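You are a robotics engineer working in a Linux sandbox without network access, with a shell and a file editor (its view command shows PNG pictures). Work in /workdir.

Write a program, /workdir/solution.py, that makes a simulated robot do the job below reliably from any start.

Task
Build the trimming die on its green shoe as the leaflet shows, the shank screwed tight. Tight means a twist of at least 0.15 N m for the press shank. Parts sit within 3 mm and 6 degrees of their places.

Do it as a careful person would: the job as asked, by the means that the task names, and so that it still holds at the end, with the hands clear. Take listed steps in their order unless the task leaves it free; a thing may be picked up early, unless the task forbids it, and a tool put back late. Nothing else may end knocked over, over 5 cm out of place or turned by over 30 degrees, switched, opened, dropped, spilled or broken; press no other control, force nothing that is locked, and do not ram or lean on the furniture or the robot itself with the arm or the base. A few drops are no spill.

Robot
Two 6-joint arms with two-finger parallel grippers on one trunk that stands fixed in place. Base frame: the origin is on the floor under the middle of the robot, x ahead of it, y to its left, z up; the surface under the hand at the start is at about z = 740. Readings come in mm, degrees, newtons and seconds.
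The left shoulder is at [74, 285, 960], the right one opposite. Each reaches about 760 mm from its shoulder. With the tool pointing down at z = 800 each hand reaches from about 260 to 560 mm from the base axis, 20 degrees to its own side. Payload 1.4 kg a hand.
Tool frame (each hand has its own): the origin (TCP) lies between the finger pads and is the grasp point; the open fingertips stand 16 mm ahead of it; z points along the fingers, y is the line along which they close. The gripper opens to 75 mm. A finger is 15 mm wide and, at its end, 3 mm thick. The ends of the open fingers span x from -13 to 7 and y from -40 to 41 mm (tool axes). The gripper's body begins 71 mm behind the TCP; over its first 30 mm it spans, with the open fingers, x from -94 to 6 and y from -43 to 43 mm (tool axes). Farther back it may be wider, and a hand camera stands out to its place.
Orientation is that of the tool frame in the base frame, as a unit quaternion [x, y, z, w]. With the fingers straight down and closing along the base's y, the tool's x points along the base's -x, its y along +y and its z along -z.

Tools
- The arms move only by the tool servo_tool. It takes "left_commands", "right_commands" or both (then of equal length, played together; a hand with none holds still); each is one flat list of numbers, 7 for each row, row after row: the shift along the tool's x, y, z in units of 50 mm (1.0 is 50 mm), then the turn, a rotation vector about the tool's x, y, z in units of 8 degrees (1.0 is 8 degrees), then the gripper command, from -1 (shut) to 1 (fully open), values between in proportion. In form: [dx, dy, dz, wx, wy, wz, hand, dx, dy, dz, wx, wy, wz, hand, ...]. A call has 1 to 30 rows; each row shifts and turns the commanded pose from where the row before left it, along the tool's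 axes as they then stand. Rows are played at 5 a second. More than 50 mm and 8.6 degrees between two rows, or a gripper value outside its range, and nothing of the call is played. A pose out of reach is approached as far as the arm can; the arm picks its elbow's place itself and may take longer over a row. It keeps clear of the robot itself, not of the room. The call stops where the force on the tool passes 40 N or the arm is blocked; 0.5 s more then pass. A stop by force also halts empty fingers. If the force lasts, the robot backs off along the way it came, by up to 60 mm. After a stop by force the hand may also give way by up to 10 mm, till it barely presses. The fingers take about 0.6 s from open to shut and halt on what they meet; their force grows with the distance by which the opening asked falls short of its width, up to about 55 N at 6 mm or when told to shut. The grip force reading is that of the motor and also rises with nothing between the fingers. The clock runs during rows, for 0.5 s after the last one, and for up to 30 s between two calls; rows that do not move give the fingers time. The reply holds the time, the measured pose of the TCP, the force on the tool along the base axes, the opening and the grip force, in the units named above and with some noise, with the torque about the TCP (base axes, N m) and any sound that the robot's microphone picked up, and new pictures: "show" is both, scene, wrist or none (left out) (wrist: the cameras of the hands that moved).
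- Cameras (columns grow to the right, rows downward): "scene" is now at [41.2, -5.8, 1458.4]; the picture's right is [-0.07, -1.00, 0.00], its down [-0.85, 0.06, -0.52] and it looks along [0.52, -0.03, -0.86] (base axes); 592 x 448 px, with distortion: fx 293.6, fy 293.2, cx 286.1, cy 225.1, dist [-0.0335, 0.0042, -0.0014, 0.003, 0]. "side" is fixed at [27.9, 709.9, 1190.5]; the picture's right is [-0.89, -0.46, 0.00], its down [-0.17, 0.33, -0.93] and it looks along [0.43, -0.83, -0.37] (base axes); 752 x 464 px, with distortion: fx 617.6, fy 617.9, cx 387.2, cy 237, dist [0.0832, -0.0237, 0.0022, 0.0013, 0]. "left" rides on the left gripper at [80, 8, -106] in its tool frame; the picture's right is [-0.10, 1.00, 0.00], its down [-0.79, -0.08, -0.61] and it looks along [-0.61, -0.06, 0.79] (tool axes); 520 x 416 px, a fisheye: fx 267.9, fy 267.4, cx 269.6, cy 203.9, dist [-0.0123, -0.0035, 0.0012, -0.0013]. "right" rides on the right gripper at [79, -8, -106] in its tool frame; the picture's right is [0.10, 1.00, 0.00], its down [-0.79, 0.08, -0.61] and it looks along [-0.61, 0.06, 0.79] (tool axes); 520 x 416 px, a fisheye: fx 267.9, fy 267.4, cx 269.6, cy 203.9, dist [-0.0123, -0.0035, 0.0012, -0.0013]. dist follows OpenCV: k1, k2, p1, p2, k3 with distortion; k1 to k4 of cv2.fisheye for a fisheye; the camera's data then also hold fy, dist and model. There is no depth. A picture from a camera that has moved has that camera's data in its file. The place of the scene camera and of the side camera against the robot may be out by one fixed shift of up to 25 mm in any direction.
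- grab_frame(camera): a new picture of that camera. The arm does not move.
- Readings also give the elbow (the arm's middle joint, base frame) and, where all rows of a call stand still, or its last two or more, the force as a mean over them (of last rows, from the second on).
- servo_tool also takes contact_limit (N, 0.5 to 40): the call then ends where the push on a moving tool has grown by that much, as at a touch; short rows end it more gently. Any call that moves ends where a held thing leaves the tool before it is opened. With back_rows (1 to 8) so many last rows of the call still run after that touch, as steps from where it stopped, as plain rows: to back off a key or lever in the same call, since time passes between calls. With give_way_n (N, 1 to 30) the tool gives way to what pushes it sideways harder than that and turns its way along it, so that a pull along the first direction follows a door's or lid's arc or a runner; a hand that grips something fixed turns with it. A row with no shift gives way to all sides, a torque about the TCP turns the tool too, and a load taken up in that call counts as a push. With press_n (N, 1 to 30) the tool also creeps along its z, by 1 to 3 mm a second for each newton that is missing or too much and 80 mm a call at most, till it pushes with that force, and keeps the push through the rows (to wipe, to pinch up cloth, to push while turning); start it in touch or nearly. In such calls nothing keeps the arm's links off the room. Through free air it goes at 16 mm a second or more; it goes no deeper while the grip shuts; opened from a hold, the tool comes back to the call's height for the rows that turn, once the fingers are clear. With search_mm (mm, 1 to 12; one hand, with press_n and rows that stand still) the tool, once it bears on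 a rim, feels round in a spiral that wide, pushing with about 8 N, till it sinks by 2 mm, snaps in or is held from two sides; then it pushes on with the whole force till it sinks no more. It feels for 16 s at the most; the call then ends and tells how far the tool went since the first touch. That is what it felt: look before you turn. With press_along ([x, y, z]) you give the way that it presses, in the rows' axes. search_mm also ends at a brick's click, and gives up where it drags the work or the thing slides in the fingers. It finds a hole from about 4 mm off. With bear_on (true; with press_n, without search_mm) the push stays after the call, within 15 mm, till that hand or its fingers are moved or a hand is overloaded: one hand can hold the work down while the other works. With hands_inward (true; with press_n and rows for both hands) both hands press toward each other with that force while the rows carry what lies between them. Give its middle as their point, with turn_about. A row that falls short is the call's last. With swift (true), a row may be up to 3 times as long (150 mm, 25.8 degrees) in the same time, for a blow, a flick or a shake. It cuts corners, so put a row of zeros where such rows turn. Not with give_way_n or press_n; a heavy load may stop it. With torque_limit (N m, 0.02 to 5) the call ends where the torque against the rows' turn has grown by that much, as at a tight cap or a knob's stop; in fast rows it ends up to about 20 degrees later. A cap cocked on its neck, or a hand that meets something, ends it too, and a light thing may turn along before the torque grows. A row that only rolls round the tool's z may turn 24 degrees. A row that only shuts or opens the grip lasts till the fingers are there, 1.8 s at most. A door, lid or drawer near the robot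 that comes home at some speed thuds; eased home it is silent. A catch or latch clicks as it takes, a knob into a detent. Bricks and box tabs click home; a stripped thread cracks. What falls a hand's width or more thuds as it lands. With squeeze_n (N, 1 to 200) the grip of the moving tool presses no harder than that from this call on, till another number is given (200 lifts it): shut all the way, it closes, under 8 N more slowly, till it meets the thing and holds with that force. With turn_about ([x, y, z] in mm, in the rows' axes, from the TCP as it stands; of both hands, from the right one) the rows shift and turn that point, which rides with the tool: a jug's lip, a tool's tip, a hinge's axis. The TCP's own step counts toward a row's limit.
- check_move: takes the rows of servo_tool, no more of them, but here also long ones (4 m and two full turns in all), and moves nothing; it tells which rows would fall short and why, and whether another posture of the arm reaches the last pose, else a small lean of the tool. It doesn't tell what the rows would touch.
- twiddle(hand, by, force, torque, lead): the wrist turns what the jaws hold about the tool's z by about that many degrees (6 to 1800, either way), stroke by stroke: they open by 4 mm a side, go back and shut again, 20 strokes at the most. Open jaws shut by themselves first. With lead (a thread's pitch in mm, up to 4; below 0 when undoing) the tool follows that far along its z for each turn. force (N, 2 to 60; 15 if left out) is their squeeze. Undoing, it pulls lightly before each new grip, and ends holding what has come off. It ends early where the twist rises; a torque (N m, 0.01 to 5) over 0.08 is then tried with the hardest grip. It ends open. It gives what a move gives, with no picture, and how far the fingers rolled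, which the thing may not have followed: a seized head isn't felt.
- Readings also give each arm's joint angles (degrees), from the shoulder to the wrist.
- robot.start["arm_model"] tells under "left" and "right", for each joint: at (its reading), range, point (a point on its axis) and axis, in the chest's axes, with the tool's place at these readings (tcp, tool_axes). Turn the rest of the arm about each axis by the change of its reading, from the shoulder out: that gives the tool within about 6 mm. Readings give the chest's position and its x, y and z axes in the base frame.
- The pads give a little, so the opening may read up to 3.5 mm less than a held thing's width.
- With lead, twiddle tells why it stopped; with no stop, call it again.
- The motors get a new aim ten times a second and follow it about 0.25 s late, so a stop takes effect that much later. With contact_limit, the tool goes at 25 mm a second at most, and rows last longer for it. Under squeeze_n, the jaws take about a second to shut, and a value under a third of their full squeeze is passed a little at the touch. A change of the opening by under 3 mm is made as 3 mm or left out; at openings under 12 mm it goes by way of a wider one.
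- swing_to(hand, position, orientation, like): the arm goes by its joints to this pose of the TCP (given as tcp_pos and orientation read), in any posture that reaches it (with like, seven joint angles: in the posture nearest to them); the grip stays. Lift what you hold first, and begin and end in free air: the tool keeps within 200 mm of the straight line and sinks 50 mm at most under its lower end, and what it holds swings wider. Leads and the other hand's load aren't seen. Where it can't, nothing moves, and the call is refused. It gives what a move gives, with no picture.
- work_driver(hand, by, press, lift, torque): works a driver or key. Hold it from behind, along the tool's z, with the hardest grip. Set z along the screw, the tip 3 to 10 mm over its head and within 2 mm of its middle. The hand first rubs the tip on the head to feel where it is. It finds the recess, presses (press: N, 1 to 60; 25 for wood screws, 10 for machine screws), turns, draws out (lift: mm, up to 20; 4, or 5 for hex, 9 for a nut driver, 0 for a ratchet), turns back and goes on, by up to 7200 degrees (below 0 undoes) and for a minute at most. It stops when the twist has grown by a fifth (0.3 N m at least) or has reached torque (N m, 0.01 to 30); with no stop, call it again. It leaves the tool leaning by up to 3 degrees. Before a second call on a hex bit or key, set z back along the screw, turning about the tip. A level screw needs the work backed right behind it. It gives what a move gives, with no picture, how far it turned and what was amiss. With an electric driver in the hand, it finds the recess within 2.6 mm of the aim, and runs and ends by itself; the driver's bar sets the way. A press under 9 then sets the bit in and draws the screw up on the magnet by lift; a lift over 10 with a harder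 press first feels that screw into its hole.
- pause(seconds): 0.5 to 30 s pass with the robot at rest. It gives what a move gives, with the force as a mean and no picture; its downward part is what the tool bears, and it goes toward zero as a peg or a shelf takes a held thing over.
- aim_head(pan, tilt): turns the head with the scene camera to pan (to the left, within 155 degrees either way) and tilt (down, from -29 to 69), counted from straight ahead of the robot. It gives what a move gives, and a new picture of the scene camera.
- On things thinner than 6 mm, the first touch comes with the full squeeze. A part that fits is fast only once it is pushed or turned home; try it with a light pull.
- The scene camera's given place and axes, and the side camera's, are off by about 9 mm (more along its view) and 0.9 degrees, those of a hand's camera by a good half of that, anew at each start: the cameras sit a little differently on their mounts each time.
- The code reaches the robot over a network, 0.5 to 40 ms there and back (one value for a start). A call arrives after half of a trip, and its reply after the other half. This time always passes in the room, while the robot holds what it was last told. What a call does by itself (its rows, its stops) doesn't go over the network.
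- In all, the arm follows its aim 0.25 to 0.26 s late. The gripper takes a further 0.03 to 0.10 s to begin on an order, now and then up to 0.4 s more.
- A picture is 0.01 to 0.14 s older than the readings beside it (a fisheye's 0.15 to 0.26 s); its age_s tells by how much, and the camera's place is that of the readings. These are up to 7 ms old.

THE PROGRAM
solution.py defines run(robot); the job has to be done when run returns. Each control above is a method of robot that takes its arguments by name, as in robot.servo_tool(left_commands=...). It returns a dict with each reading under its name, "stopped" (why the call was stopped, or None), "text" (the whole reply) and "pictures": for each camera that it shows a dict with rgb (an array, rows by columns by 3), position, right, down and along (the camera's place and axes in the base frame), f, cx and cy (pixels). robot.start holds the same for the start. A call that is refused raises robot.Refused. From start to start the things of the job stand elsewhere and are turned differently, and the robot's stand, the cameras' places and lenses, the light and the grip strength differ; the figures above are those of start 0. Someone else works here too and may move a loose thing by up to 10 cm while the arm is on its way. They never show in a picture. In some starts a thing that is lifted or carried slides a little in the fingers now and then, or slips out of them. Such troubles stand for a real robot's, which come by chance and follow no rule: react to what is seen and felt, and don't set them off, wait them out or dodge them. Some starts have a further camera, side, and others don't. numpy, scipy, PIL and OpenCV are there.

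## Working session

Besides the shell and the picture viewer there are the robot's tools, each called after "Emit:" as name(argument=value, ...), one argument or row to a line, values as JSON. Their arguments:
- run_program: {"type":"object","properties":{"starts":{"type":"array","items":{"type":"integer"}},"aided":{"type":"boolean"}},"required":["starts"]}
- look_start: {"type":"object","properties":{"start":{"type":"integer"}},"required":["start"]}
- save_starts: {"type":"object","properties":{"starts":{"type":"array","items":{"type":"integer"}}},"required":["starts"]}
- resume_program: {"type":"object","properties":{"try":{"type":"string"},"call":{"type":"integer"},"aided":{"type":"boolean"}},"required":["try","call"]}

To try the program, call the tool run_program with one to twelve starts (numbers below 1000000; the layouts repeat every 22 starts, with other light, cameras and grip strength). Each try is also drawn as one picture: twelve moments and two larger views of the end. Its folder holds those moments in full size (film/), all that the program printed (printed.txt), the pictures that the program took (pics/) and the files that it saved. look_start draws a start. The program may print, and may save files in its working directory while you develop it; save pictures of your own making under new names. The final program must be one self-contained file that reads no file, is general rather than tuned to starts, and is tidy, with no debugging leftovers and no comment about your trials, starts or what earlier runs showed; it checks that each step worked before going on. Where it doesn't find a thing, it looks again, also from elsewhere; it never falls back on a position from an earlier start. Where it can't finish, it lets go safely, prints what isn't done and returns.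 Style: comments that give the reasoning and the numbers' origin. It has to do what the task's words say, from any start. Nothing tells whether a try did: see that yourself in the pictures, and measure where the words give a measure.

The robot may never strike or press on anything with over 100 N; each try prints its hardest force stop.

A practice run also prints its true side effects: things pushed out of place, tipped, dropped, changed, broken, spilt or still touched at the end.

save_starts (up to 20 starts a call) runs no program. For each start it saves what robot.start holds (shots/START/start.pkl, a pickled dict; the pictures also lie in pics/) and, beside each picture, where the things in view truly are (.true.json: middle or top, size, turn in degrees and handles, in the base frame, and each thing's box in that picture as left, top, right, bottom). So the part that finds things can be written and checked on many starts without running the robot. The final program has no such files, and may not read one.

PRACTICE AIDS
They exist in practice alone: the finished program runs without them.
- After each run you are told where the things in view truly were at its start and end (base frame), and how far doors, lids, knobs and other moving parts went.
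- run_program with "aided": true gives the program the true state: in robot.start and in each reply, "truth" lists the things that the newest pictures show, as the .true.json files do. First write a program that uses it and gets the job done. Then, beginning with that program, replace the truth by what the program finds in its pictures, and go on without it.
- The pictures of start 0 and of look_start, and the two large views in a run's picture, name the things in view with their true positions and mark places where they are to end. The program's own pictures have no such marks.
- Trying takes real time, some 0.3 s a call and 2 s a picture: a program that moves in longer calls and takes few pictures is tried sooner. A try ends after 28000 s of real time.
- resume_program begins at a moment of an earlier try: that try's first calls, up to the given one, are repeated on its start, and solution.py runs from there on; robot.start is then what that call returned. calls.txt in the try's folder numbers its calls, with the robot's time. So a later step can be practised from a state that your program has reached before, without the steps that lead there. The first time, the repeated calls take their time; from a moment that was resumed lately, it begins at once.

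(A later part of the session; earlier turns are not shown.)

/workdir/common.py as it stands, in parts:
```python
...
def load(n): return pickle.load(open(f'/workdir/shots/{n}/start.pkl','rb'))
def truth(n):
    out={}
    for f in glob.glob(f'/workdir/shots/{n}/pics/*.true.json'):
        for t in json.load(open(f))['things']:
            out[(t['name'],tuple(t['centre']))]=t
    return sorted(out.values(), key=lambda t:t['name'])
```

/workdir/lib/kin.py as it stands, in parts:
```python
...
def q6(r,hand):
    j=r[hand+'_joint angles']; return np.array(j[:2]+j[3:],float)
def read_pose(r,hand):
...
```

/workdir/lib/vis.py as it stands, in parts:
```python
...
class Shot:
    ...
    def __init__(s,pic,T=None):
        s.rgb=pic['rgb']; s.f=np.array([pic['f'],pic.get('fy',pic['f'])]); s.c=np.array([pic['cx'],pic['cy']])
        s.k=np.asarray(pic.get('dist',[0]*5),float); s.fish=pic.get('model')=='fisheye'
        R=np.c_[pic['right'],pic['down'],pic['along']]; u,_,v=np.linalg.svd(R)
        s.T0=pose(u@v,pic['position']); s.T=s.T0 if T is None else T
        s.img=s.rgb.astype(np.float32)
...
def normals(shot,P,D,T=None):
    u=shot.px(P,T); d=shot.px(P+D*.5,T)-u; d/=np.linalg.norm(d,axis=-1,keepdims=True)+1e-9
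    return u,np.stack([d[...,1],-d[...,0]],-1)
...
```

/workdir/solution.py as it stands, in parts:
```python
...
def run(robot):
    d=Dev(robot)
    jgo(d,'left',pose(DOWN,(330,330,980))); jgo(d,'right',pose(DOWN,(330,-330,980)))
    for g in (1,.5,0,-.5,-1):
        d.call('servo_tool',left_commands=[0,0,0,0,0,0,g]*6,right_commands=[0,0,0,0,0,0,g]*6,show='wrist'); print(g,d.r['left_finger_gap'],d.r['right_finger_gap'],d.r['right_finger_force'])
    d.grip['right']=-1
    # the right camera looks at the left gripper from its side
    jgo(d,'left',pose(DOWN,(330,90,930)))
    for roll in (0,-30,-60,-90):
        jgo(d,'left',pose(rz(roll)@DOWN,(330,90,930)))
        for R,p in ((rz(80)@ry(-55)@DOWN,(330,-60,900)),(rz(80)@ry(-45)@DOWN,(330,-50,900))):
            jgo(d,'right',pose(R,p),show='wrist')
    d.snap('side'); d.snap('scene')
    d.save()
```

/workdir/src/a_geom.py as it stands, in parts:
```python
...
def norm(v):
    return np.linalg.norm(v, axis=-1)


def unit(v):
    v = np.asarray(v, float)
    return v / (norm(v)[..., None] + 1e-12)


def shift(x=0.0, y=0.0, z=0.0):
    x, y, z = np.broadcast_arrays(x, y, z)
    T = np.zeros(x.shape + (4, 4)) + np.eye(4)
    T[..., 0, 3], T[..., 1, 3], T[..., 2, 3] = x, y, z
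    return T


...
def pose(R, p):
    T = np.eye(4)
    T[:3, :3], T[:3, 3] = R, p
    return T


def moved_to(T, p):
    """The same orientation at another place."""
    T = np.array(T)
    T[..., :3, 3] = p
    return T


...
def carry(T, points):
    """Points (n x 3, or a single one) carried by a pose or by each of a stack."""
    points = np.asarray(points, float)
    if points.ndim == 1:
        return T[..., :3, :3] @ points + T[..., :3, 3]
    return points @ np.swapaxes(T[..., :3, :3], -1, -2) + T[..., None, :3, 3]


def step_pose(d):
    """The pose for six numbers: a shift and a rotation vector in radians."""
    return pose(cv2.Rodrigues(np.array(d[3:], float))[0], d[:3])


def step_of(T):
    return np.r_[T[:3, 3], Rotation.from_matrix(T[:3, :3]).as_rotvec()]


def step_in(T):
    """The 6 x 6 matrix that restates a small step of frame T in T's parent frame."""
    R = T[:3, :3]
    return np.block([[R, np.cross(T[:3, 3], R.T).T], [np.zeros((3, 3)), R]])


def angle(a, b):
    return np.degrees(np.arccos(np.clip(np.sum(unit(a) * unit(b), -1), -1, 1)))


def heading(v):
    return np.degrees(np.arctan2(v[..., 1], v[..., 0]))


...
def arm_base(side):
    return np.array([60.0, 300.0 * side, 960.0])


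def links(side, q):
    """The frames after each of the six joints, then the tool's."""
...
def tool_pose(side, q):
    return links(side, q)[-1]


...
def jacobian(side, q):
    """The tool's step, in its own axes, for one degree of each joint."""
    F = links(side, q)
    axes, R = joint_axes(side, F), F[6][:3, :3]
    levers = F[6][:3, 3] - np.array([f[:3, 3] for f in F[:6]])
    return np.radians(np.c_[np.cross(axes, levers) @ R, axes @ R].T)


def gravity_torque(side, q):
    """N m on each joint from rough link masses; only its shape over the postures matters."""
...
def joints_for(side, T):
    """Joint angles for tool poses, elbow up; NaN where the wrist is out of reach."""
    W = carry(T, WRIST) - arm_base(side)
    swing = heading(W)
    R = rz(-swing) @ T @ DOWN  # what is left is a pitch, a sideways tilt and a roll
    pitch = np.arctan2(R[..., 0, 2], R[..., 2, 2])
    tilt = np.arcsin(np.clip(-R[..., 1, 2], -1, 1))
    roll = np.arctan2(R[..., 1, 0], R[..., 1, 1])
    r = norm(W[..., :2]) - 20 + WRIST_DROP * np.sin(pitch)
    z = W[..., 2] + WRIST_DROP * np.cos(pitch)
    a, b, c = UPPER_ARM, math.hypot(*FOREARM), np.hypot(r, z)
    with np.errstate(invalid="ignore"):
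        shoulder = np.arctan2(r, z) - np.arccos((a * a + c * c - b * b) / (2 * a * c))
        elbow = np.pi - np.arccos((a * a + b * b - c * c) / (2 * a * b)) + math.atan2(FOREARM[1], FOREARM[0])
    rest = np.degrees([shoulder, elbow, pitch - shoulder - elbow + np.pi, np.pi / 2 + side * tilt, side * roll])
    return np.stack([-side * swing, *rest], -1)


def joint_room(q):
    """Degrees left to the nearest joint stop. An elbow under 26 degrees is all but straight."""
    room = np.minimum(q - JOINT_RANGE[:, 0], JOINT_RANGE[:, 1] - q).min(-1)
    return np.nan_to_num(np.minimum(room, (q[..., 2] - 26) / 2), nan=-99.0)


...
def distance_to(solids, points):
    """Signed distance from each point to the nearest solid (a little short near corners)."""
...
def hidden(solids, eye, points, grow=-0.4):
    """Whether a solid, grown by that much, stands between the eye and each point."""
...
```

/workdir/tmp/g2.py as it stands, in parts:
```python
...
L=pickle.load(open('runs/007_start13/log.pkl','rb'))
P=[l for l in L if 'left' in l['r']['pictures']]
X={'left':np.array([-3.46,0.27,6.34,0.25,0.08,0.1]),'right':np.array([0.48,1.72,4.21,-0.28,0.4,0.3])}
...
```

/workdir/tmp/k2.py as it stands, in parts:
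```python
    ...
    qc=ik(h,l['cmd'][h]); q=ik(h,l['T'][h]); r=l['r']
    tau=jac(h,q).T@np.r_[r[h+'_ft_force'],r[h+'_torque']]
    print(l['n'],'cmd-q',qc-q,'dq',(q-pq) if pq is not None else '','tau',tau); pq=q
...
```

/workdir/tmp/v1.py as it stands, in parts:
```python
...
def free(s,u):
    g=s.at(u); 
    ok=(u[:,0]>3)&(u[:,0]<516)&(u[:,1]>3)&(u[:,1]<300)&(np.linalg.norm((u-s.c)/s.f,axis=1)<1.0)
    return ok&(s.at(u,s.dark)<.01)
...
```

```bash
cd /workdir; df -h . | tail -1; cat > src/b_vision.py <<'E'
# ---------------------------------------------------------------------------
# Shapes and their edges in a picture
# ---------------------------------------------------------------------------

SHARP, SMOOTH, RIM = 0, 1, 2  # a corner between two faces, a line on a round wall, a hole's rim


def oval(a, b=None, x=0.0, y=0.0, start=0.0, end=360.0):
    t = np.radians(np.arange(start, end, math.copysign(10, end - start)))
    return np.c_[x + a * np.cos(t), y + (b or a) * np.sin(t)]


def oblong(x, y):
    return np.array([(x[0], y[0]), (x[1], y[0]), (x[1], y[1]), (x[0], y[1])], float)


def edge_rows(points, along, one, other, kind):
    """Edge samples: point, direction, the normals of the two faces that meet there, kind."""
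    columns = [np.broadcast_to(c, np.shape(points)) for c in (points, along, one, other)]
    return np.c_[(*columns, np.full(len(points), kind))]


def prism(outline, z, hole=False, step=4.0):
    """The edge samples of an anticlockwise outline that is extruded over z = (low, high)."""
    corners = np.c_[outline, np.zeros(len(outline))]
    sides = np.roll(corners, -1, 0) - corners
    ends = np.cumsum(norm(sides))
    along = unit(sides)
    out = np.cross(along, UP) * (-1 if hole else 1)
    count = max(14, round(ends[-1] / step))
    s = (np.arange(count) + 0.5) * ends[-1] / count
    k = np.searchsorted(ends, s)
    points = corners[k] + sides[k] + along[k] * (s - ends[k])[:, None]
    rows = [edge_rows(points + UP * level, along[k], UP * facing, out[k], RIM if hole else SHARP)
            for level, facing in zip(z, (-1, 1))]
    count = 0 if hole else round((z[1] - z[0]) / step)
    levels = z[0] + (np.arange(count) + 0.5) * (z[1] - z[0]) / max(count, 1)
    for i, corner in enumerate(corners):
        kind = SMOOTH if angle(out[i - 1], out[i]) < 35 else SHARP
        rows.append(edge_rows(corner + UP * levels[:, None], UP, out[i - 1], out[i], kind))
    return np.vstack(rows)


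class Shape:
    def __init__(self, edges, solids):
        self.edges, self.solids = np.vstack(edges), np.reshape(solids, (-1, FACES, 4))

    def seen_from(self, eye):
        """The samples that face an eye (in the shape's frame), and which of them are outline."""
        e = self.edges
        sight = unit(eye - e[:, :3])
        one, other = (sight * e[:, 6:9]).sum(1) > 0, (sight * e[:, 9:12]).sum(1) > 0
        seen = np.choose(e[:, 12].astype(int), [one | other, one != other, one])
        seen[seen] = ~hidden(self.solids, eye, e[seen, :3])
        return e[seen], ((one != other) & (e[:, 12] != RIM))[seen]


class Shot:
    """A picture, its lens and its camera's pose T (x to the right, y down, z along the view)."""

    def __init__(self, picture, T=None):
        self.rgb = picture["rgb"]
        self.focus = np.array([picture["f"], picture.get("fy", picture["f"])])
        self.centre = np.array([picture["cx"], picture["cy"]])
        self.dist = np.asarray(picture.get("dist", np.zeros(5)), float)
        self.fisheye = picture.get("model") == "fisheye"
        axes = np.c_[picture["right"], picture["down"], picture["along"]]
        self.T = pose(Rotation.from_matrix(axes).as_matrix(), picture["position"]) if T is None else T
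        self.free = np.zeros(self.rgb.shape[:2], np.uint8)  # pixels that show the room
        self.free[3:-3, 3:-3] = 1
        self.fields = {}

    def lens(self, P):
        k = self.dist
        if self.fisheye:
            r = np.hypot(P[..., 0], P[..., 1]) + 1e-9
            t = np.arctan2(r, P[..., 2])
            s = np.minimum(t * t, 2.0)
            m = P[..., :2] * (t * (1 + s * (k[0] + s * (k[1] + s * (k[2] + s * k[3])))) / r)[..., None]
        else:
            m = P[..., :2] / np.maximum(P[..., 2:], 1e-3)
            s = np.minimum((m * m).sum(-1, keepdims=True), 3.0)
            m = m * (1 + s * (k[0] + s * (k[1] + s * k[4])) + 2 * m @ k[3:1:-1, None]) + s * k[3:1:-1]
        return m * self.focus + self.centre

    def pixel(self, points):
        return self.lens(carry(inv(self.T), points))

    def ray(self, uv):
        """Directions in the room for pixels, by iterating the lens."""
        m = (np.asarray(uv, float) - self.centre) / self.focus
        guess = m.copy()
        for _ in range(6):
            t = norm(guess)[..., None] + 1e-9
            v = np.concatenate([guess * np.sin(t) / t, np.cos(t)] if self.fisheye else [guess, t / t], -1)
            guess += m - (self.lens(v) - self.centre) / self.focus
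        return unit(v) @ self.T[:3, :3].T

    def on_level(self, uv, z):
        v = self.ray(uv)
        return self.T[:3, 3] + v * ((z - self.T[2, 3]) / v[..., 2])[..., None]

    def field(self, blur):
        """Edge direction as (cos 2a, sin 2a), times a strength that saturates at 3 % a pixel."""
        if blur not in self.fields:
            if blur:
                self.fields[blur] = cv2.GaussianBlur(self.field(0), (0, 0), blur)
            else:
                light = np.log(cv2.GaussianBlur(self.rgb.astype(np.float32), (0, 0), 0.8) + 25)
                gx, gy = cv2.Sobel(light, -1, 1, 0) / 8, cv2.Sobel(light, -1, 0, 1) / 8
                xx, yy, xy = (np.einsum("ijk,ijk->ij", a, b) for a, b in ((gx, gx), (gy, gy), (gx, gy)))
                self.fields[0] = np.dstack([xx - yy, 2 * xy]) * (self.free / (xx + yy + 0.03 ** 2))[..., None]
        return self.fields[blur]

    def agreement(self, uv, normals, blur):
        """1 where the picture has an edge with that normal, -1 where it has one across it."""
        f, x, y = sample(self.field(blur), uv), normals[..., 0], normals[..., 1]
        return f[..., 0] * (x * x - y * y) + f[..., 1] * 2 * x * y

    def nearest_edges(self, uv, normals, reach):
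        """Along each normal: the offset of the best edge within reach (pixels), and its contrast."""
        offsets = np.arange(-reach - 1, reach + 1.01, 0.5)
        line = uv[:, None] + normals[:, None] * offsets[:, None]
        along = (normals[:, ::-1] * (-1, 1))[:, None]
        if "float" not in self.fields:
            self.fields["float"] = self.rgb.astype(np.float32)
        profile = sum(sample(self.fields["float"], line + k * along) for k in (-1, 0, 1)) / 3
        profile /= profile.mean(1, keepdims=True) + 25
        slope, offsets = norm(profile[:, 2:] - profile[:, :-2]), offsets[1:-1]
        before, here, after = slope[:, :-2], slope[:, 1:-1], slope[:, 2:]
        peaks = np.where((here >= before) & (here > after), here, 0)
        k = (np.sqrt(peaks) * np.exp(-0.8 * (offsets[1:-1] / reach) ** 2)).argmax(1)
        a, b, c, peak = (v[np.arange(len(uv)), k] for v in (before, here, after, peaks))
        return offsets[k + 1] + np.clip((a - c) / (4 * (a - 2 * b + c) - 1e-9), -0.5, 0.5), peak


def sample(image, uv):
    uv = np.asarray(uv, np.float32)
    if not uv.size:
        return np.zeros(uv.shape[:-1] + image.shape[2:], image.dtype)
    grid = uv.reshape(-1, uv.shape[-2], 2)
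    return cv2.remap(image, grid, None, cv2.INTER_LINEAR).reshape(uv.shape[:-1] + image.shape[2:])


class Sight:
    """The edges of a shape at pose T as a shot would show them, less what is covered."""

    def __init__(self, shot, shape, T, blockers=()):
        self.shot, eye = shot, shot.T[:3, 3]
        edges, outline = shape.seen_from(carry(inv(T), eye))
        points = carry(T, edges[:, :3])
        seen = sample(shot.free, shot.pixel(points)) > 0
        seen[seen] = ~hidden(in_the_way(blockers, eye, points), eye, points[seen], grow=1.0)
        self.share = seen.mean() if len(seen) else 0.0
        self.edges, self.outline = edges[seen], outline[seen]
        self.place(T)

    def project(self, T, every=1):
        """Pixels and outward normals of the samples, for a pose or a stack of poses."""
        e, to_camera = self.edges[::every], inv(self.shot.T) @ T
        uv = self.shot.lens(carry(to_camera, e[:, :3]))
        along = unit(self.shot.lens(carry(to_camera, e[:, :3] + e[:, 3:6])) - uv)
        return uv, along[..., ::-1] * (1, -1)

    def place(self, T):
        """Also works out how far each sample moves along its normal for a step of the shape."""
        self.T, points = T, self.edges[:, :3]
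        self.uv, normals = self.project(T)
        nudged = self.shot.pixel(carry(T, points + 0.1 * np.eye(3)[:, None]))
        gradient = ((nudged - self.uv) * normals).sum(-1).T / 0.1
        outward = self.edges[:, 9:12] + self.edges[:, 6:9] * (self.edges[:, 12:] != RIM)
        sign = np.where((gradient * outward).sum(1, keepdims=True) < 0, -1, 1)
        self.normals, self.slopes = normals * sign, np.c_[gradient, np.cross(points, gradient)] * sign


def in_the_way(solids, eye, points):
    """Those solids that come near the lines from the eye to a bunch of points."""
    if not len(solids) or not len(points):
        return ()
    middle = points.mean(0)
    line = np.linspace(middle, eye, 24)
    apart = (solids[..., :3] @ line.T + solids[..., 3:]).max(1).min(1)
    return solids[apart < norm(points - middle).max() + norm(eye - middle) / 46 + 2]


def spread(*sigmas):
    """The covariance of a step, from three sigmas in mm and three in degrees."""
    return np.diag((np.array(sigmas) * np.repeat([1, np.pi / 180], 3)) ** 2 + 1e-12)


def steps_poses(d):
    T = shift(*d[:, :3].T)
    T[:, :3, :3] = Rotation.from_rotvec(d[:, 3:]).as_matrix()
    return T


class Fit:
    """A shape fitted to one shot, beginning with a pose T that is as uncertain as cov.

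    What the picture tells is kept as rows @ step = values with unit noise, where step leads
    from T to the true pose; Kalman filters take it in that form.
    """

    def __init__(self, shot, shape, T, cov, blockers=()):
        self.T, self.score, self.count, self.share = T, 0.0, 0, 0.0
        self.rows, self.values = np.zeros((0, 6)), np.zeros(0)
        sight = Sight(shot, shape, T, blockers)
        if len(sight.edges) < 10:
            return
        for step in self.first_guesses(sight, cov):
            self.refine(Sight(shot, shape, T @ step_pose(step), blockers), T, cov, step)

    @staticmethod
    def first_guesses(sight, cov):
        """Tries poses about 2 pixels apart, out to 2.5 sigma, on the blurred edge field."""
        root = np.linalg.cholesky(cov + 1e-12 * np.eye(6))
        _, pixels, ways = np.linalg.svd(sight.slopes @ root / math.sqrt(len(sight.edges)), full_matrices=False)
        if pixels[0] < 0.8:
            return [np.zeros(6)]
        count = int(np.clip(np.prod(np.maximum(2.5 * pixels, 1)), 40, 8000))
        tries = np.random.default_rng(0).uniform(-2.5, 2.5, (count, 6)) * (pixels > 0.4)
        tries[0] = 0
        steps = tries @ ways @ root.T
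        every = max(1, len(sight.edges) // 70)
        blur = 1.5 if count < 8000 else 2.5
        scores = np.concatenate([sight.shot.agreement(*sight.project(sight.T @ steps_poses(part), every), blur).mean(1)
                                 for part in np.array_split(steps, count // 1000 + 1)])
        scores -= 0.004 * (tries ** 2).sum(1)
        best = []
        for _ in range(2 + count // 2000):
            k = scores.argmax()
            best.append(steps[k])
            scores[norm((tries - tries[k]) * pixels) < 2] = -9
        return best

    def refine(self, sight, T, cov, step):
        if len(sight.edges) < 10:
            return
        # Neighbouring samples share their errors: count no more than 60 of them, at 0.35 pixels.
        trust = min(1.0, 60 / len(sight.edges)) / 0.35 ** 2
        prior = np.linalg.inv(cov + 1e-12 * np.eye(6))
        for reach in (4, 3, 2, 2):
            offsets, contrast = sight.shot.nearest_edges(sight.uv, sight.normals, reach)
            J, wanted = sight.slopes, offsets + sight.slopes @ step
            for tolerance in (0.6 * reach, 0.4 * reach, 0.3 * reach):
                weights = trust * np.clip(contrast / 0.06, 0, 1) ** 2 / (1 + ((wanted - J @ step) / tolerance) ** 2) ** 2
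                step = np.linalg.solve((J.T * weights) @ J + prior, (J.T * weights) @ wanted)
            sight.place(T @ step_pose(step))
        near = np.exp(-((wanted - J @ step) / 1.0) ** 2) * (contrast > 0)
        score = np.mean(near * np.maximum(sight.shot.agreement(sight.uv, sight.normals, 0), 0))
        score -= 0.002 * step @ prior @ step
        if score > self.score:
            factor = np.linalg.qr(np.c_[J, wanted] * np.sqrt(weights)[:, None], mode="r")[:6]
            self.rows, self.values = factor[:, :6], factor[:, 6]
            self.T, self.score, self.count, self.share, self.sight = sight.T, score, len(J), sight.share, sight


def kalman(P, H, values, noise):
    """The correction of a state with covariance P, its new covariance, and the surprise (chi squared)."""
    S = H @ P @ H.T + noise
    gain = np.linalg.solve(S, H @ P).T
    P = P - gain @ H @ P
    return gain @ values, (P + P.T) / 2, values @ np.linalg.solve(S, values)
E
cat > src/d_arm.py <<'E'
# ---------------------------------------------------------------------------
# The gripper, in its tool frame. The fingertips and the body are from the robot's
# description; the outline of the fingers and the camera's bracket are from pictures.
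# ---------------------------------------------------------------------------

TIP, WIDE_OPEN = 16.0, 75.0
FINGER = np.array([(TIP, -5, 2.2), (-13, -32, 6.2), (-50, -77, 22.5), (-64, -98, 23)])  # z, -x end, thickness
FINGER_EDGE = 7.0  # its +x end, which faces the camera
HAND = np.array([box((-98, 8), (-46, 46), (-170, -58)), box((0, 102), (-22, 22), (-134, -104))])


def finger_corners(gap, side):
    return np.array([[(x, side * (gap / 2 + t), z) for x in (FINGER_EDGE, end) for t in (0, thick)]
                     for z, end, thick in FINGER])


def finger_shape(gap):
    """The edges that the hand's camera sees against the room: outer side, inner slope and tip."""
    rows = []
    for side in (-1, 1):
        c = finger_corners(gap, side)
        for a, b in ((c[0, 1], c[1, 1]), (c[1, 1], c[2, 1]), (c[0, 2], c[1, 2])):
            rows.append(edge_rows(np.linspace(a, b, 14)[2:-2], unit(b - a), (1, 0, 0), (0, side, 0), SHARP))
        rows.append(edge_rows(np.linspace(c[0, 0], c[0, 1], 6)[1:-1], (0, 1, 0), (1, 0, 0), (0, 0, 1), SHARP))
    return Shape(rows, [])


def camera_mount(side):
    """The hand camera's nominal pose in the tool frame, as the pictures' data give it."""
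    return shift(79.5, 7.4 * side, -106.1) @ rz(5.6 * side) @ ry(-37.76) @ rz(90)


def mask_gripper(shot, mount, gap):
    """Takes the hand's own fingers and body out of a shot, with 2 pixels to spare."""
    pieces = [c[i:i + 2].reshape(-1, 3) for c in (finger_corners(gap, -1), finger_corners(gap, 1)) for i in range(3)]
    pieces += [np.array([(x, y, z) for x in (-90, 9) for y in (y0, y0 + 30) for z in (-52, -110)])
               for y0 in range(-75, 75, 30)]
    own = np.zeros_like(shot.free)
    for points in pieces:
        points = np.r_[points, ((points[:, None] + points) / 2).reshape(-1, 3)]
        uv = shot.lens(carry(inv(mount), points))
        cv2.fillConvexPoly(own, cv2.convexHull(np.round(uv).astype(np.int32)), 1)
    shot.free[cv2.dilate(own, np.ones((5, 5))) > 0] = 0
    shot.free[RAIL_ROW:] = 0


RAIL_ROW = 330  # below this row the picture shows only the gripper's rail and the far room

# ---------------------------------------------------------------------------
# Calibration. The hand lies degrees away from where the motors read it, so one Kalman
# filter learns both arms' errors from pictures of the shoe, whose place it learns too.
# ---------------------------------------------------------------------------

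# For each arm, six numbers of each kind. The means and sigmas come from fitting this model
# to pictures of the shoe from all over the bench.
ARM_ERRORS = (
    ([0] * 6, [2.5] * 6),                                                          # joint offsets
    ([0] * 6, [0.06, 0.08, 0.1, 0.12, 0.12, 0.12]),                                # the rest, at this posture
    ([0, 0.07, -0.05, 0.55, 0.3, 0], [1e-3, 0.06, 0.1, 0.3, 0.3, 0.3]),            # sag, degrees a N m
    ([-0.125, -0.05, 0, 0, -0.04, -0.03], [0.05] * 6),                             # play, by way of travel
    ([0] * 6, [1e-3, 1e-3, 1e-3, 0.15, 0.15, 0.15]),                               # play, by side of the weight
    ([0] * 6, [3, 3, 6, 0.008, 0.008, 0.008]),                                     # the camera on its mount
)
PER_ARM = 6 * len(ARM_ERRORS)
POSTURE_MEMORY = 40.0  # degrees of joint travel over which the "rest" is forgotten
SHOT_NOISE = spread(0.15, 0.15, 0.15, 0.05, 0.05, 0.05)  # of a camera's pose, from rounded readings


class Calibration:
    def __init__(self):
        means, sigmas = (np.tile(np.ravel([e[i] for e in ARM_ERRORS]), 2) for i in (0, 1))
        self.x, self.P = np.r_[means, 0.0, 0.0, 0.0], np.diag(np.r_[sigmas, 1, 1, 1] ** 2)

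    @staticmethod
    def block(side, kind):
        first = (0 if side > 0 else PER_ARM) + 6 * kind
        return slice(first, first + 6)

    @staticmethod
    def causes(side, q, way):
        weight = gravity_torque(side, q)
        return np.array([np.ones(6), np.ones(6), weight, way, np.tanh(weight / 0.03)])

    def error(self, side, q, way):
        """True joint angles less the read ones."""
        return sum(self.x[self.block(side, k)] * cause for k, cause in enumerate(self.causes(side, q, way)))

    def mount(self, side):
        return camera_mount(side) @ step_pose(self.x[self.block(side, 5)])

    def shoe(self):
        return shift(*self.x[-3:-1], SHOE_TOP) @ rz(self.x[-1])

    def set_shoe(self, T, mm, degrees):
        self.x[-3:] = *T[:2, 3], heading(T[:3, 0])
        self.P[-3:], self.P[:, -3:] = 0, 0
        self.P[-3:, -3:] = np.diag([mm, mm, degrees]) ** 2

    def travelled(self, side, degrees):
        rest, keep = self.block(side, 1), math.exp(-degrees / POSTURE_MEMORY)
        self.x[rest] *= keep
        self.P[rest] *= keep
        self.P[:, rest] *= keep
        self.P[rest, rest] += (1 - keep ** 2) * np.diag(ARM_ERRORS[1][1]) ** 2

    def camera_slopes(self, side, q, way):
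        """The camera's step, in its own axes, for a unit of each state."""
        G = np.zeros((6, len(self.x)))
        J = step_in(inv(self.mount(side))) @ jacobian(side, q + self.error(side, q, way))
        for k, cause in enumerate(self.causes(side, q, way)):
            G[:, self.block(side, k)] = J * cause
        G[:, self.block(side, 5)] = np.eye(6)
        return G

    def learn(self, fit, G, noise):
        """Takes in a fit whose shape steps by G for a unit of each state, unless it is too strange."""
        change, P, surprise = kalman(self.P, fit.rows @ G, fit.values,
                                     np.eye(len(fit.rows)) + fit.rows @ noise @ fit.rows.T)
        if surprise < 40:
            self.x, self.P = self.x + change, P
        return surprise < 40

    def learn_from_shoe(self, arm, shot, blockers=()):
        to_shoe = step_in(inv(self.shoe()) @ shot.T)
        G = -to_shoe @ self.camera_slopes(arm.side, arm.q, arm.way)
        G[:2, -3:-1], G[5, -1] = self.shoe()[:2, :2].T, np.pi / 180
        noise = to_shoe @ SHOT_NOISE @ to_shoe.T
        fit = Fit(shot, SHOE, self.shoe(), G @ self.P @ G.T + noise, blockers)
        fit.used = fit.score > 0.4 and fit.count > 50 and self.learn(fit, G, noise)
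        shot.T = arm.camera()
        return fit

    def learn_from_fingers(self, arm, shot):
        to_tool = step_in(self.mount(arm.side))
        G = np.zeros((6, len(self.x)))
        G[:, self.block(arm.side, 5)] = -to_tool
        noise = spread(0.2, 0.1, 0.2, 0.3, 0.3, 0.3)
        fit = Fit(shot, finger_shape(arm.gap), inv(self.mount(arm.side)), G @ self.P @ G.T + noise)
        return fit.score > 0.5 and self.learn(fit, G, noise)


# ---------------------------------------------------------------------------
# Moving an arm
# ---------------------------------------------------------------------------

# Friction makes each joint trail its command by this many degrees, on the side it came from.
LAG = np.array([0.2, 0.7, 0.58, 0.4, 0.4, 0.4])
ROW_MM, ROW_DEGREES, ROWS_PER_CALL = 44.0, 7.6, 30  # a little under the limits of servo_tool


class Arm:
    def __init__(self, robot, name, calibration):
        self.robot, self.name, self.side, self.calibration = robot, name, SIDES[name], calibration
        self.q, self.grip = None, 1.0
        self.read(robot.start)
        self.aim = self.q.copy()  # the joint angles of the commanded pose, which is never reported

    def read(self, reply):
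        reading = lambda key: np.array(reply[f"{self.name}_{key}"], float)
        T = pose(Rotation.from_quat(reading("orientation")).as_matrix(), reading("tcp_pos"))
        q = np.delete(reading("joint angles"), 2)
        # The pose and the joint angles are both rounded; blend them by their precision.
        J, miss = jacobian(self.side, q), step_of(inv(tool_pose(self.side, q)) @ T)
        q = q + kalman(0.04 ** 2 * np.eye(6), J, miss, spread(0.1, 0.1, 0.1, 0.07, 0.07, 0.07))[0]
        if self.q is not None:
            self.calibration.travelled(self.side, norm(q - self.q))
        self.q, self.reply = q, reply
        self.gap, self.force = float(reading("finger_gap")), reading("ft_force")

    @property
    def way(self):
        """For each joint, from -1 to 1, which way the motor pulls against its friction."""
        return np.clip((self.aim - self.q) / LAG, -1, 1)

    def joints(self):
        return self.q + self.calibration.error(self.side, self.q, self.way)

    def tool(self):
        return tool_pose(self.side, self.joints())

    def camera(self):
        return self.tool() @ self.calibration.mount(self.side)

    def play(self, aims, rest=0, **options):
        """Sends one row for each set of commanded joint angles, then rows that stand still."""
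        poses = tool_pose(self.side, np.vstack([self.aim, *aims]))
        units = np.repeat([50.0, math.radians(8)], 3)
        rows = [np.r_[step_of(step) / units, self.grip] for step in inv(poses[:-1]) @ poses[1:]]
        rows += [np.r_[np.zeros(6), self.grip]] * rest
        for first in range(0, len(rows), ROWS_PER_CALL):
            commands = np.ravel(rows[first:first + ROWS_PER_CALL]).tolist()
            self.read(self.robot.servo_tool(**{f"{self.name}_commands": commands}, **options))
            if self.reply["stopped"] or any("out of reach" in key for key in self.reply):
                self.aim = self.q.copy()
                return False
        self.aim = aims[-1] if len(aims) else self.aim
        return True

    def follow(self, path, pace=1.0, rest=0, **options):
        """Moves along straight lines between true joint angles, at that share of the top speed."""
        path = np.vstack([self.joints(), *path])
        fine = np.vstack([path[:1]] + [np.linspace(a, b, 13)[1:] for a, b in zip(path, path[1:])])
        poses = tool_pose(self.side, fine)
        steps = inv(poses[:-1]) @ poses[1:]
        length = np.r_[0, np.cumsum(np.maximum(norm(steps[:, :3, 3]) / ROW_MM, np.degrees(
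            Rotation.from_matrix(steps[:, :3, :3]).magnitude()) / ROW_DEGREES) + 1e-9)]
        # Short rows at both ends keep the arm from overshooting and leave room for the lag.
        count = math.ceil(length[-1] / pace + 1.3)
        speeds = np.minimum(1, np.minimum(0.4 + 0.4 * np.arange(count), 0.3 + 0.35 * np.arange(count)[::-1]) / pace)
        marks = np.cumsum(speeds) / speeds.sum() * length[-1]
        rows = np.array([np.interp(marks, length, column) for column in fine.T]).T
        way, turned, aims, travel = self.way, path[0], [], np.zeros(6)
        for q in rows:
            turning = abs(q - turned) > STILL
            travel = np.where(turning, np.where(np.sign(q - turned) == way, travel, 0) + abs(q - turned), travel)
            way, turned = np.where(turning, np.sign(q - turned), way), np.where(turning, q, turned)
            read = q - self.calibration.error(self.side, q, way)
            aims.append(read - self.calibration.error(self.side, read, way) + (q - read) + LAG * way)
        done = self.play(aims, rest, **options)
        if done:
            # A joint that has run some way trails by its lag, which tells where its command is.
            self.aim = self.q + np.where(travel > 2 * LAG, LAG * way, np.clip(self.aim - self.q, -1.5 * LAG, 1.5 * LAG))
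        return done

    def set_grip(self, gap, rest=3, **options):
        self.grip = float(np.clip(2 * gap / WIDE_OPEN - 1, -1, 1))
        self.play([], rest, **options)

    def shoot(self):
        picture = self.robot.grab_frame(camera=self.name)["pictures"][self.name]
        shot = Shot(picture, self.camera())
        mask_gripper(shot, self.calibration.mount(self.side), self.gap)
        return shot


STILL = np.array([0.03, 0.06, 0.06, 0.08, 0.1, 0.15])  # joint moves too small to be worth making
E
cat > src/c_parts.py <<'E'
TABLE_TOP, MAT_TOP, SHOE_TOP = 740.0, 752.0, 784.0
DOWEL_PLACES = [(x, y) for x in (-38, 38) for y in (-25, 25)]
PILLAR_PLACES = [(-76, 0), (76, 0)]
SHOE = Shape([prism(oblong((-105, 105), (-55, 55)), (-32, 0), step=7),
              prism(oval(30.5, 10.8), (-32, 0), hole=True),
              *[prism(oval(6.3, x=x, y=y), (-32, 0), hole=True) for x, y in DOWEL_PLACES],
              *[prism(oval(8.3, x=x, y=y), (-32, 0), hole=True) for x, y in PILLAR_PLACES]],
             [box((-105, 105), (-55, 55), (-32, 0))])
E
cat > build.py <<'E'
import glob,sys,os,shutil,time
src='\n\n'.join(open(f).read().rstrip('\n')+'\n' for f in sorted(glob.glob('/workdir/src/*.py')))
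open('/workdir/dev/sol.py','w').write(src)
if len(sys.argv)>1:
    if sys.argv[1]=='final': open('/workdir/solution.py','w').write(src)
    else: open('/workdir/solution.py','w').write("import sys\nsys.path.insert(0,'/workdir/dev')\nimport harness, %s as m\ndef run(robot):\n    harness.run(robot, m.main)\n"%sys.argv[1])
print(src.count('\n'),'lines')
E
cat > dev/harness.py <<'E'
import os
os.environ['OPENBLAS_NUM_THREADS']='1'
import pickle, glob, time, traceback, sys, numpy as np, cv2
np.set_printoptions(precision=2,suppress=True,linewidth=200)
LOG=None
def log(*a):
    global LOG
    if LOG is None: LOG=open('log.txt','w')
    print(*a,file=LOG,flush=True)
def strip(r):
    r=dict(r); r['pictures']={c:{k:v for k,v in p.items() if k!='rgb'} for c,p in r.get('pictures',{}).items()}; return r
class Rec:
    def __init__(s,robot):
        s.robot=robot; s.start=robot.start; s.Refused=robot.Refused; s.n=0; s.f=open('log.pkl','wb'); s.last=robot.start
        pickle.dump(('start',{},robot.start),s.f)
    def __getattr__(s,name):
        if name.startswith('_'): raise AttributeError(name)
        def call(**k):
            r=getattr(s.robot,name)(**k); s.n+=1
            if 'clock' in r: s.last=r
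            pickle.dump((name,k,strip(r)),s.f); s.f.flush(); return r
        return call
def records(folder):
    f=open(folder+'/log.pkl','rb'); out=[]
    try:
        while True: out.append(pickle.load(f))
    except (EOFError,pickle.UnpicklingError): pass
    files={c:[p for p in sorted(glob.glob(f'{folder}/pics/*_{c}.png'),key=lambda p:int(os.path.basename(p).split('_')[0])) if not os.path.basename(p).startswith('000_')] for c in('left','right','scene','side')}
    need={c:sum(c in r['pictures'] for n,k,r in out[1:]) for c in files}
    for c in files: files[c]=files[c][len(files[c])-need[c]:]
    for n,k,r in out[1:]:
        for c,p in r['pictures'].items(): p['file']=files[c].pop(0)
    return out
def rgb(p):
    p=dict(p)
    if 'rgb' not in p: p['rgb']=cv2.imread(p['file'])[:,:,::-1].copy()
    return p
class Done(BaseException): pass
class Replay:
    class Refused(Exception): pass
    def __init__(s,folder,n=0):
        s.L=records(folder); s.start=s.L[0][2]; s.n=n; s.last=s.start
    def __getattr__(s,name):
        if name.startswith('_'): raise AttributeError(name)
        def call(**k):
            s.n+=1
            if s.n>=len(s.L) or s.L[s.n][0]!=name: raise Done('%d %s'%(s.n,name))
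            r=dict(s.L[s.n][2]); r['pictures']={c:rgb(p) for c,p in r['pictures'].items()}
            if 'clock' in r: s.last=r
            return r
        return call
def run(robot,main):
    r=Rec(robot)
    try: main(r)
    except Exception: log(traceback.format_exc()); print(traceback.format_exc()[-600:])
    print('calls',r.n,'clock',r.last['clock'],'cpu %.0f'%time.process_time())
E
python3 build.py; cat > tmp/t.py <<'E'
import sys; sys.path[:0]=['/workdir','/workdir/dev']
from harness import *; from sol import *; from common import *
print(camera_mount(1)[:3].T.round(4),camera_mount(-1)[:3].T.round(4))
# scene view of shoe
s=load(1); sh=Shot(s['pictures']['scene']); uv=np.array([[10,10.],[500,400]]); print(sh.pixel(sh.on_level(uv,750)))
P=np.random.rand(3,3)*[300,300,0]+[300,0,750]; Pc=carry(inv(sh.T),P); K=np.array([[sh.focus[0],0,sh.centre[0]],[0,sh.focus[1],sh.centre[1]],[0,0,1]])
print(sh.pixel(P),cv2.projectPoints(Pc,np.zeros(3),np.zeros(3),K,sh.dist)[0][:,0])
L=pickle.load(open('runs/007_start13/log.pkl','rb'))
ims=[]
for h,X in (('left',[-3.46,0.27,6.34,0.25,0.08,0.1]),('right',[0.48,1.72,4.21,-0.28,0.4,0.3])):
  row=[]
  for l in L[2:7:2]:
    M=camera_mount(SIDES[h])@step_pose(np.r_[X[:3],np.radians(X[3:])]); gap=l['r'][h+'_finger_gap']
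    sh=Shot(l['r']['pictures'][h],M); mask_gripper(sh,M,gap); im=(255*(sh.rgb[:,:,::-1]/255)**.6).astype(np.uint8); im=np.ascontiguousarray(im)
    cv2.drawContours(im,cv2.findContours(sh.free,cv2.RETR_LIST,1)[0],-1,(0,0,255),1); row.append(im)
  ims.append(np.hstack(row))
cv2.imwrite('tmp/a.png',np.vstack(ims))
E
python3 tmp/t.py
```

```text
/dev/vda        252G  1.8G   80G   3% /
767 lines
[[  -0.1     1.      0.  ]
 [  -0.79   -0.08   -0.61]
 [  -0.61   -0.06    0.79]
 [  79.5     7.4  -106.1 ]] [[   0.1     1.      0.  ]
 [  -0.79    0.08   -0.61]
 [  -0.61    0.06    0.79]
 [  79.5    -7.4  -106.1 ]]
[[ 10.  10.]
 [500. 400.]]
[[223.25 201.74]
 [184.34 211.95]
 [202.22 222.02]] [[223.25 201.74]
 [184.34 211.95]
 [202.22 222.02]]
```

View /workdir/tmp/a.png

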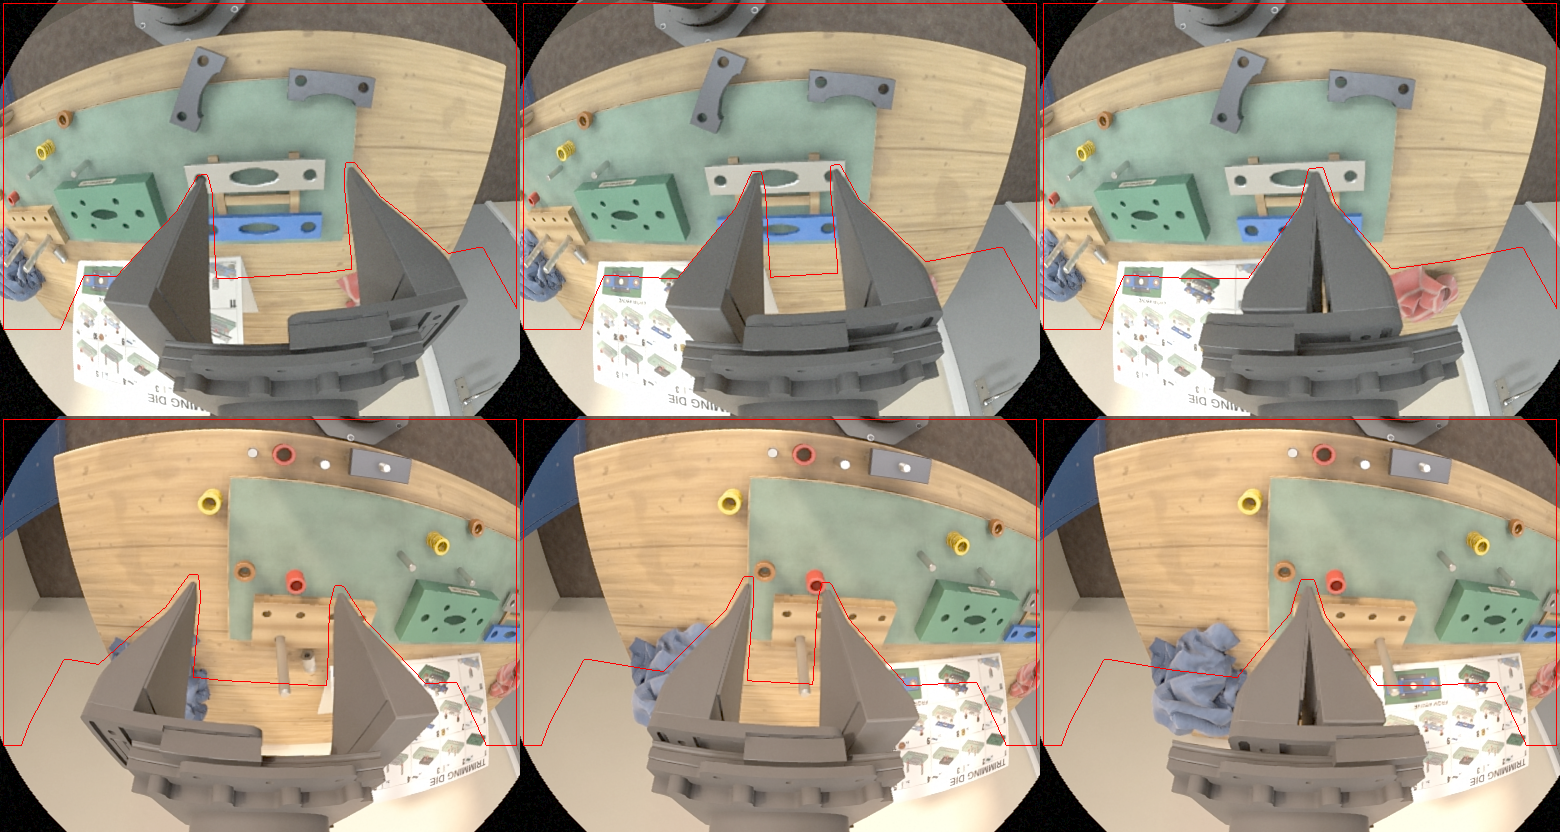

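```bash
cd /workdir; cat > src/e_space.py <<'E'
# ---------------------------------------------------------------------------
# Clearance and routes
# ---------------------------------------------------------------------------


def hand_balls(gap):
    """The gripper as balls (x, y, z, radius), close enough together that no pin fits between."""
    balls = []
    for z in np.r_[TIP - 1.2, 11, 6, 0, np.arange(-7, -60, -8.0)]:
        end, thick = (np.interp(-z, -FINGER[:, 0], FINGER[:, k]) for k in (1, 2))
        r = thick / 2
        xs = np.linspace(FINGER_EDGE - 0.8 * r, end + r, max(3, round((FINGER_EDGE - end) / (5 + r))))
        balls += [(x, side * (gap / 2 + r), z, r) for x in xs for side in (-1, 1)]
    balls += [(x, y, -76, 18) for x in np.linspace(-82, -9, 4) for y in np.linspace(-32, 32, 4)]
    balls += [(-44, 0, z, 36) for z in (-105, -135, -166)]
    balls += [(x, 0, -122, 12) for x in (0, 22, 44, 66)] + [(88, y, -119, 17) for y in (-8, 8)]
    return np.array(balls)


def ball_clearance(solids, T, balls):
    return (distance_to(solids, carry(T, balls[:, :3])) - balls[:, 3]).min(-1)


def arm_clearance(side, q, solids, balls):
    """The least room around the hand's balls, and around the wrist and forearm (45 mm thick)."""
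    F = links(side, q)
    wrist, elbow = F[3][..., :3, 3], F[2][..., :3, 3]
    limb = np.stack([F[4][..., :3, 3], wrist, 0.7 * wrist + 0.3 * elbow, 0.4 * wrist + 0.6 * elbow], -2)
    return np.minimum(ball_clearance(solids, F[6], balls), distance_to(solids, limb).min(-1) - 45)


def travel(a, b):
    """The effort of a joint move, in degrees of the big joints."""
    return norm((a - b) * (1, 1, 1, 0.6, 0.6, 0.4))


def route(side, start, goal, solids, balls, margin=14.0):
    """Joint angles from start to goal that pass the solids by the margin, or None."""
    def clear(a, b, room_at_ends):
        moves = carry(tool_pose(side, np.array([a, (a + b) / 2, b])), balls[::4, :3])
        count = int(norm(np.diff(moves, axis=0)).max(1).sum() / 16) + 3
        t = np.linspace(0, 1, count)
        # Next to an end that is tight itself, only ask that the room opens up on the way.
        wanted = np.minimum(margin, np.minimum(room_at_ends[0] + 2 * t * count, room_at_ends[1] + 2 * (1 - t) * count))
        return all((arm_clearance(side, a + t[part, None] * (b - a), solids, balls) > wanted[part] - 1).all()
                   for part in (slice(count // 2 % 4, None, 4), slice(None)))

    def ways_up(q):
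        T, room = tool_pose(side, q), arm_clearance(side, q, solids, balls)
        inward = unit((arm_base(side) - T[:3, 3]) * (1, 1, 0))
        offsets = np.array([UP * up + inward * back for up, back in
                            ((35, 0), (80, 0), (80, 60), (140, 0), (140, 100), (210, 60), (210, 180), (40, 120))])
        raised = joints_for(side, shift(*offsets.T) @ T)
        return [(q, room)] + [(v, margin) for v in raised[joint_room(raised) > 1] if clear(q, v, (room, margin))]

    ends = arm_clearance(side, np.array([start, goal]), solids, balls)
    if clear(start, goal, ends):
        return [goal]
    ups, downs = ways_up(start), ways_up(goal)
    pairs = sorted(((a, b) for a in ups for b in downs),
                   key=lambda p: travel(start, p[0][0]) + travel(p[0][0], p[1][0]) + travel(p[1][0], goal))
    for (a, room_a), (b, room_b) in pairs:
        if clear(a, b, (room_a, room_b)):
            return [a, b, goal]
    for (a, room_a), (b, room_b) in pairs[::-1]:
        over = np.r_[(a[0] + b[0]) / 2, 0, 85, 80, (a[4:] + b[4:]) / 2]  # drawn in and high up
        if clear(a, over, (room_a, margin)) and clear(over, b, (margin, room_b)):
            return [a, over, b, goal]
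    return None


def tilted(yaw, pitch, roll=0.0):
    """A tool pointing down, turned by yaw, its fingers swung away from the camera's side by pitch."""
    return rz(yaw) @ ry(-np.asarray(pitch, float)) @ rx(roll) @ DOWN


def viewpoints(side, target, ranges, aside=15.0, count=1500):
    """Random postures whose camera has the target well clear of the fingers; with the camera's places."""
    rng = np.random.default_rng(1)
    towards = heading(target - arm_base(side))
    T = tilted(towards + rng.uniform(-115, 115, count), rng.uniform(-40, 50, count), rng.uniform(-30, 30, count))
    camera = T @ camera_mount(side)
    sight = camera @ ry(rng.uniform(-aside, aside, count)) @ rx(rng.uniform(18, 28, count))
    eyes = target - sight[:, :3, 2] * rng.uniform(*ranges, (count, 1))
    q = joints_for(side, moved_to(T, eyes - camera[:, :3, 3]))
    good = joint_room(q) > 6
    return q[good], eyes[good]
E
cat > src/f_find.py <<'E'
# ---------------------------------------------------------------------------
# Finding things
# ---------------------------------------------------------------------------

BENCH_X, BENCH_Y = (150.0, 830.0), (-620.0, 620.0)  # what the two arms can reach of the bench


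def plan_grid(cell, z):
    x, y = np.meshgrid(np.arange(*BENCH_X, cell), np.arange(*BENCH_Y, cell), indexing="ij")
    return np.dstack([x, y, np.full_like(x, z)])


def find_shoe(shot):
    """The shoe is the greenest patch of its size, greener than the mat around it; its edges then fix it."""
    cell = 4.0
    grid = plan_grid(cell, SHOE_TOP)
    light = np.log(sample(shot.rgb, shot.pixel(grid)).astype(np.float32) + 12)
    green = light[..., 1] - (light[..., 0] * 2 + light[..., 2]) / 3
    span = np.arange(-140, 141, cell)
    best = (-1.0,)
    for yaw in range(0, 180, 6):
        local = abs(np.dstack(np.meshgrid(span, span, indexing="ij")) @ rz(yaw)[:2, :2])
        inside, around = (local < (105, 55)).all(2), (local < (125, 75)).all(2)
        scores = cv2.filter2D(green, -1, inside / inside.sum() - 0.7 * (around ^ inside) / (around ^ inside).sum())
        best = max(best, (scores.max(), yaw, *grid.reshape(-1, 3)[scores.argmax()]))
    return Fit(shot, SHOE, shift(*best[2:]) @ rz(best[1]), spread(9, 9, 3, 1, 1, 5))
E
cat > dev/survey.py <<'E'
from harness import *; from sol import *
def main(robot):
    cal=Calibration(); arms=[Arm(robot,n,cal) for n in SIDES]
    park=np.array([-60,5,80,80,90,0.])
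    for a in arms: a.follow([park])
    f=find_shoe(Shot(robot.aim_head(pan=0,tilt=58)['pictures']['scene'])); log('shoe',f.T[:3,3],heading(f.T[:3,0]),f.score)
    cal.set_shoe(f.T,15,2.5); S=cal.shoe()[:3,3]
    solids=np.array([box((-500,2000),(-2000,2000),(0,900)),box((S[0]+70,2000),(S[1]-220,S[1]+220),(0,975))]); balls=hand_balls(75)
    states=[]
    def go(a,q):
        p=route(a.side,a.joints(),q,solids,balls)
        if p is None: log('no route'); return False
        if not a.follow(p,rest=3): log('STOP',a.reply['stopped'],a.reply['text'][-200:])
        return True
    def shoot(a,tag):
        s=a.shoot(); states.append((robot.n,a.name,tag,a.q.copy(),a.way.copy(),a.gap)); return s
    for a in arms:
        q,eyes=viewpoints(a.side,S,(200,430),25)
        ok=(arm_clearance(a.side,q,solids,balls)>15)&(angle(eyes-S,UP)<52)&(eyes[:,0]<S[0]+40); q,eyes=q[ok],eyes[ok]
        pick=[np.argmin(angle(eyes-S,UP)+abs(norm(eyes-S)-300)/5)]
        while len(pick)<8: pick.append(norm(q[:,None]-q[pick]).min(1).argmax())
        order=[pick.pop(0)]
        while pick: k=min(pick,key=lambda k:travel(q[k],q[order[-1]])); pick.remove(k); order.append(k)
        for i,k in enumerate(order):
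            if not go(a,q[k]): continue
            if i<3: a.set_grip([75,20,45][i],rest=5)
            s=shoot(a,'cal'); r=cal.learn_from_fingers(a,s) if i<3 else None; s.T=a.camera(); f=cal.learn_from_shoe(a,s)
            log(a.name,i,r,'%.2f'%f.score,f.count,f.used,step_of(inv(cal.shoe())@f.T)[:3],'miss',a.joints()-q[k])
            if i==2: a.set_grip(75,rest=1)
        for x,y,ex,ey in ((290,130,290,130),(290,430,290,430),(430,450,400,520),(600,450,520,470),(720,330,560,330),(560,200,500,230),(430,280,330,280),(400,20,380,60),(640,60,480,140)):
            tgt=np.array([x,y*a.side,752.]); q,eyes=viewpoints(a.side,tgt,(280,380),12,3000)
            ok=arm_clearance(a.side,q,solids,balls)>15; q,eyes=q[ok],eyes[ok]
            if not len(q): log('none',x,y); continue
            k=np.argmin(norm(eyes-(ex,ey*a.side,1050))+.3*travel(q,a.q))
            if go(a,q[k]):
                s=shoot(a,'survey'); f=cal.learn_from_shoe(a,s); log(a.name,(x,y),eyes[k],'%.2f'%f.score,f.count,f.used)
        go(a,park)
    robot.grab_frame(camera='scene')
    pickle.dump((states,cal.x,cal.P),open('states.pkl','wb')); print('shoe',cal.x[-3:])
E
python3 build.py survey; cat > tmp/t.py <<'E'
import sys; sys.path[:0]=['/workdir','/workdir/dev']
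from harness import *; from sol import *; from common import *
for n in range(22):
    s=load(n); t0=time.time(); f=find_shoe(Shot(s['pictures']['scene'])); t=[t for t in truth(n) if t['name']=='die shoe'][0]
    print(n,f.T[:2,3]-t['centre'][:2],(heading(f.T[:3,0])-t['yaw']+90)%180-90,'%.2f %.2f'%(f.score,time.time()-t0))
print(tool_pose(1,np.array([-60,5,80,80,90,0.]))[:3,3],len(hand_balls(75)))
for S in ([580,-70,784],[414,130,784]):
  for side in (1,-1):
    S=np.array(S);solids=np.array([box((-500,2000),(-2000,2000),(0,900)),box((S[0]+70,2000),(S[1]-220,S[1]+220),(0,975))]); balls=hand_balls(75)
    q,eyes=viewpoints(side,S,(200,430),25)
    ok=(arm_clearance(side,q,solids,balls)>15)&(angle(eyes-S,UP)<52)&(eyes[:,0]<S[0]+40); print(len(q),ok.sum(),q[ok].std(0))
E
python3 tmp/t.py
```

```text
884 lines
0 [-42.22 -29.08] 80.96165524657505 0.23 0.12
1 [-12.93 -14.18] -6.992144323108079 0.19 0.10
2 [  5.72 -31.38] -0.11191562691760737 0.26 0.09
3 [15.45 19.11] 0.2681006242951298 0.74 0.09
4 [ -0.55 -62.89] 61.315374378437866 0.11 0.09
5 [-21.75 -70.76] 89.37576762031074 0.18 0.09
6 [-49.25 -45.45] 87.8380226159419 0.22 0.09
7 [ 33.62 -59.34] -0.9999804140378501 0.21 0.09
8 [ -0.76 -44.92] 3.162147256044932 0.20 0.09
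9 [22.03 -6.12] 1.4260728571868668 0.41 0.09
10 [-36.85 -73.49] 88.80880406275381 0.17 0.09
11 [ -84.84 -316.36] -7.487876181291583 0.13 0.09
12 [-46.09 -15.29] 86.20929672507094 0.22 0.09
13 [-9.51 12.38] -0.07904442500068853 0.69 0.09
14 [  5.43 -33.03] 8.81428038601345 0.24 0.09
15 [  5.65 -16.69] -0.6292552505857998 0.30 0.09
16 [-9.06  0.5 ] -0.20930173309852762 0.76 0.10
17 [ 17.59 -70.81] -8.834876415116355 0.17 0.09
18 [ -8.54 -38.9 ] -88.73669247310244 0.14 0.09
19 [ -7.89 -47.21] -75.456199243107 0.23 0.09
20 [-1.74 -0.84] -0.010326288480484891 0.30 0.09
21 [  8.57 -93.08] -1.1195555319332016 0.29 0.09
[ 210.77  561.14 1060.62] 121
191 43 [12.63  9.25 14.29 11.84 15.99 65.54]
332 90 [13.64 12.93 20.05 13.74 17.42 65.52]
619 191 [21.54 16.86 18.48 12.77 19.12 59.31]
357 93 [13.52 12.92 20.24 14.01 17.05 65.  ]
```

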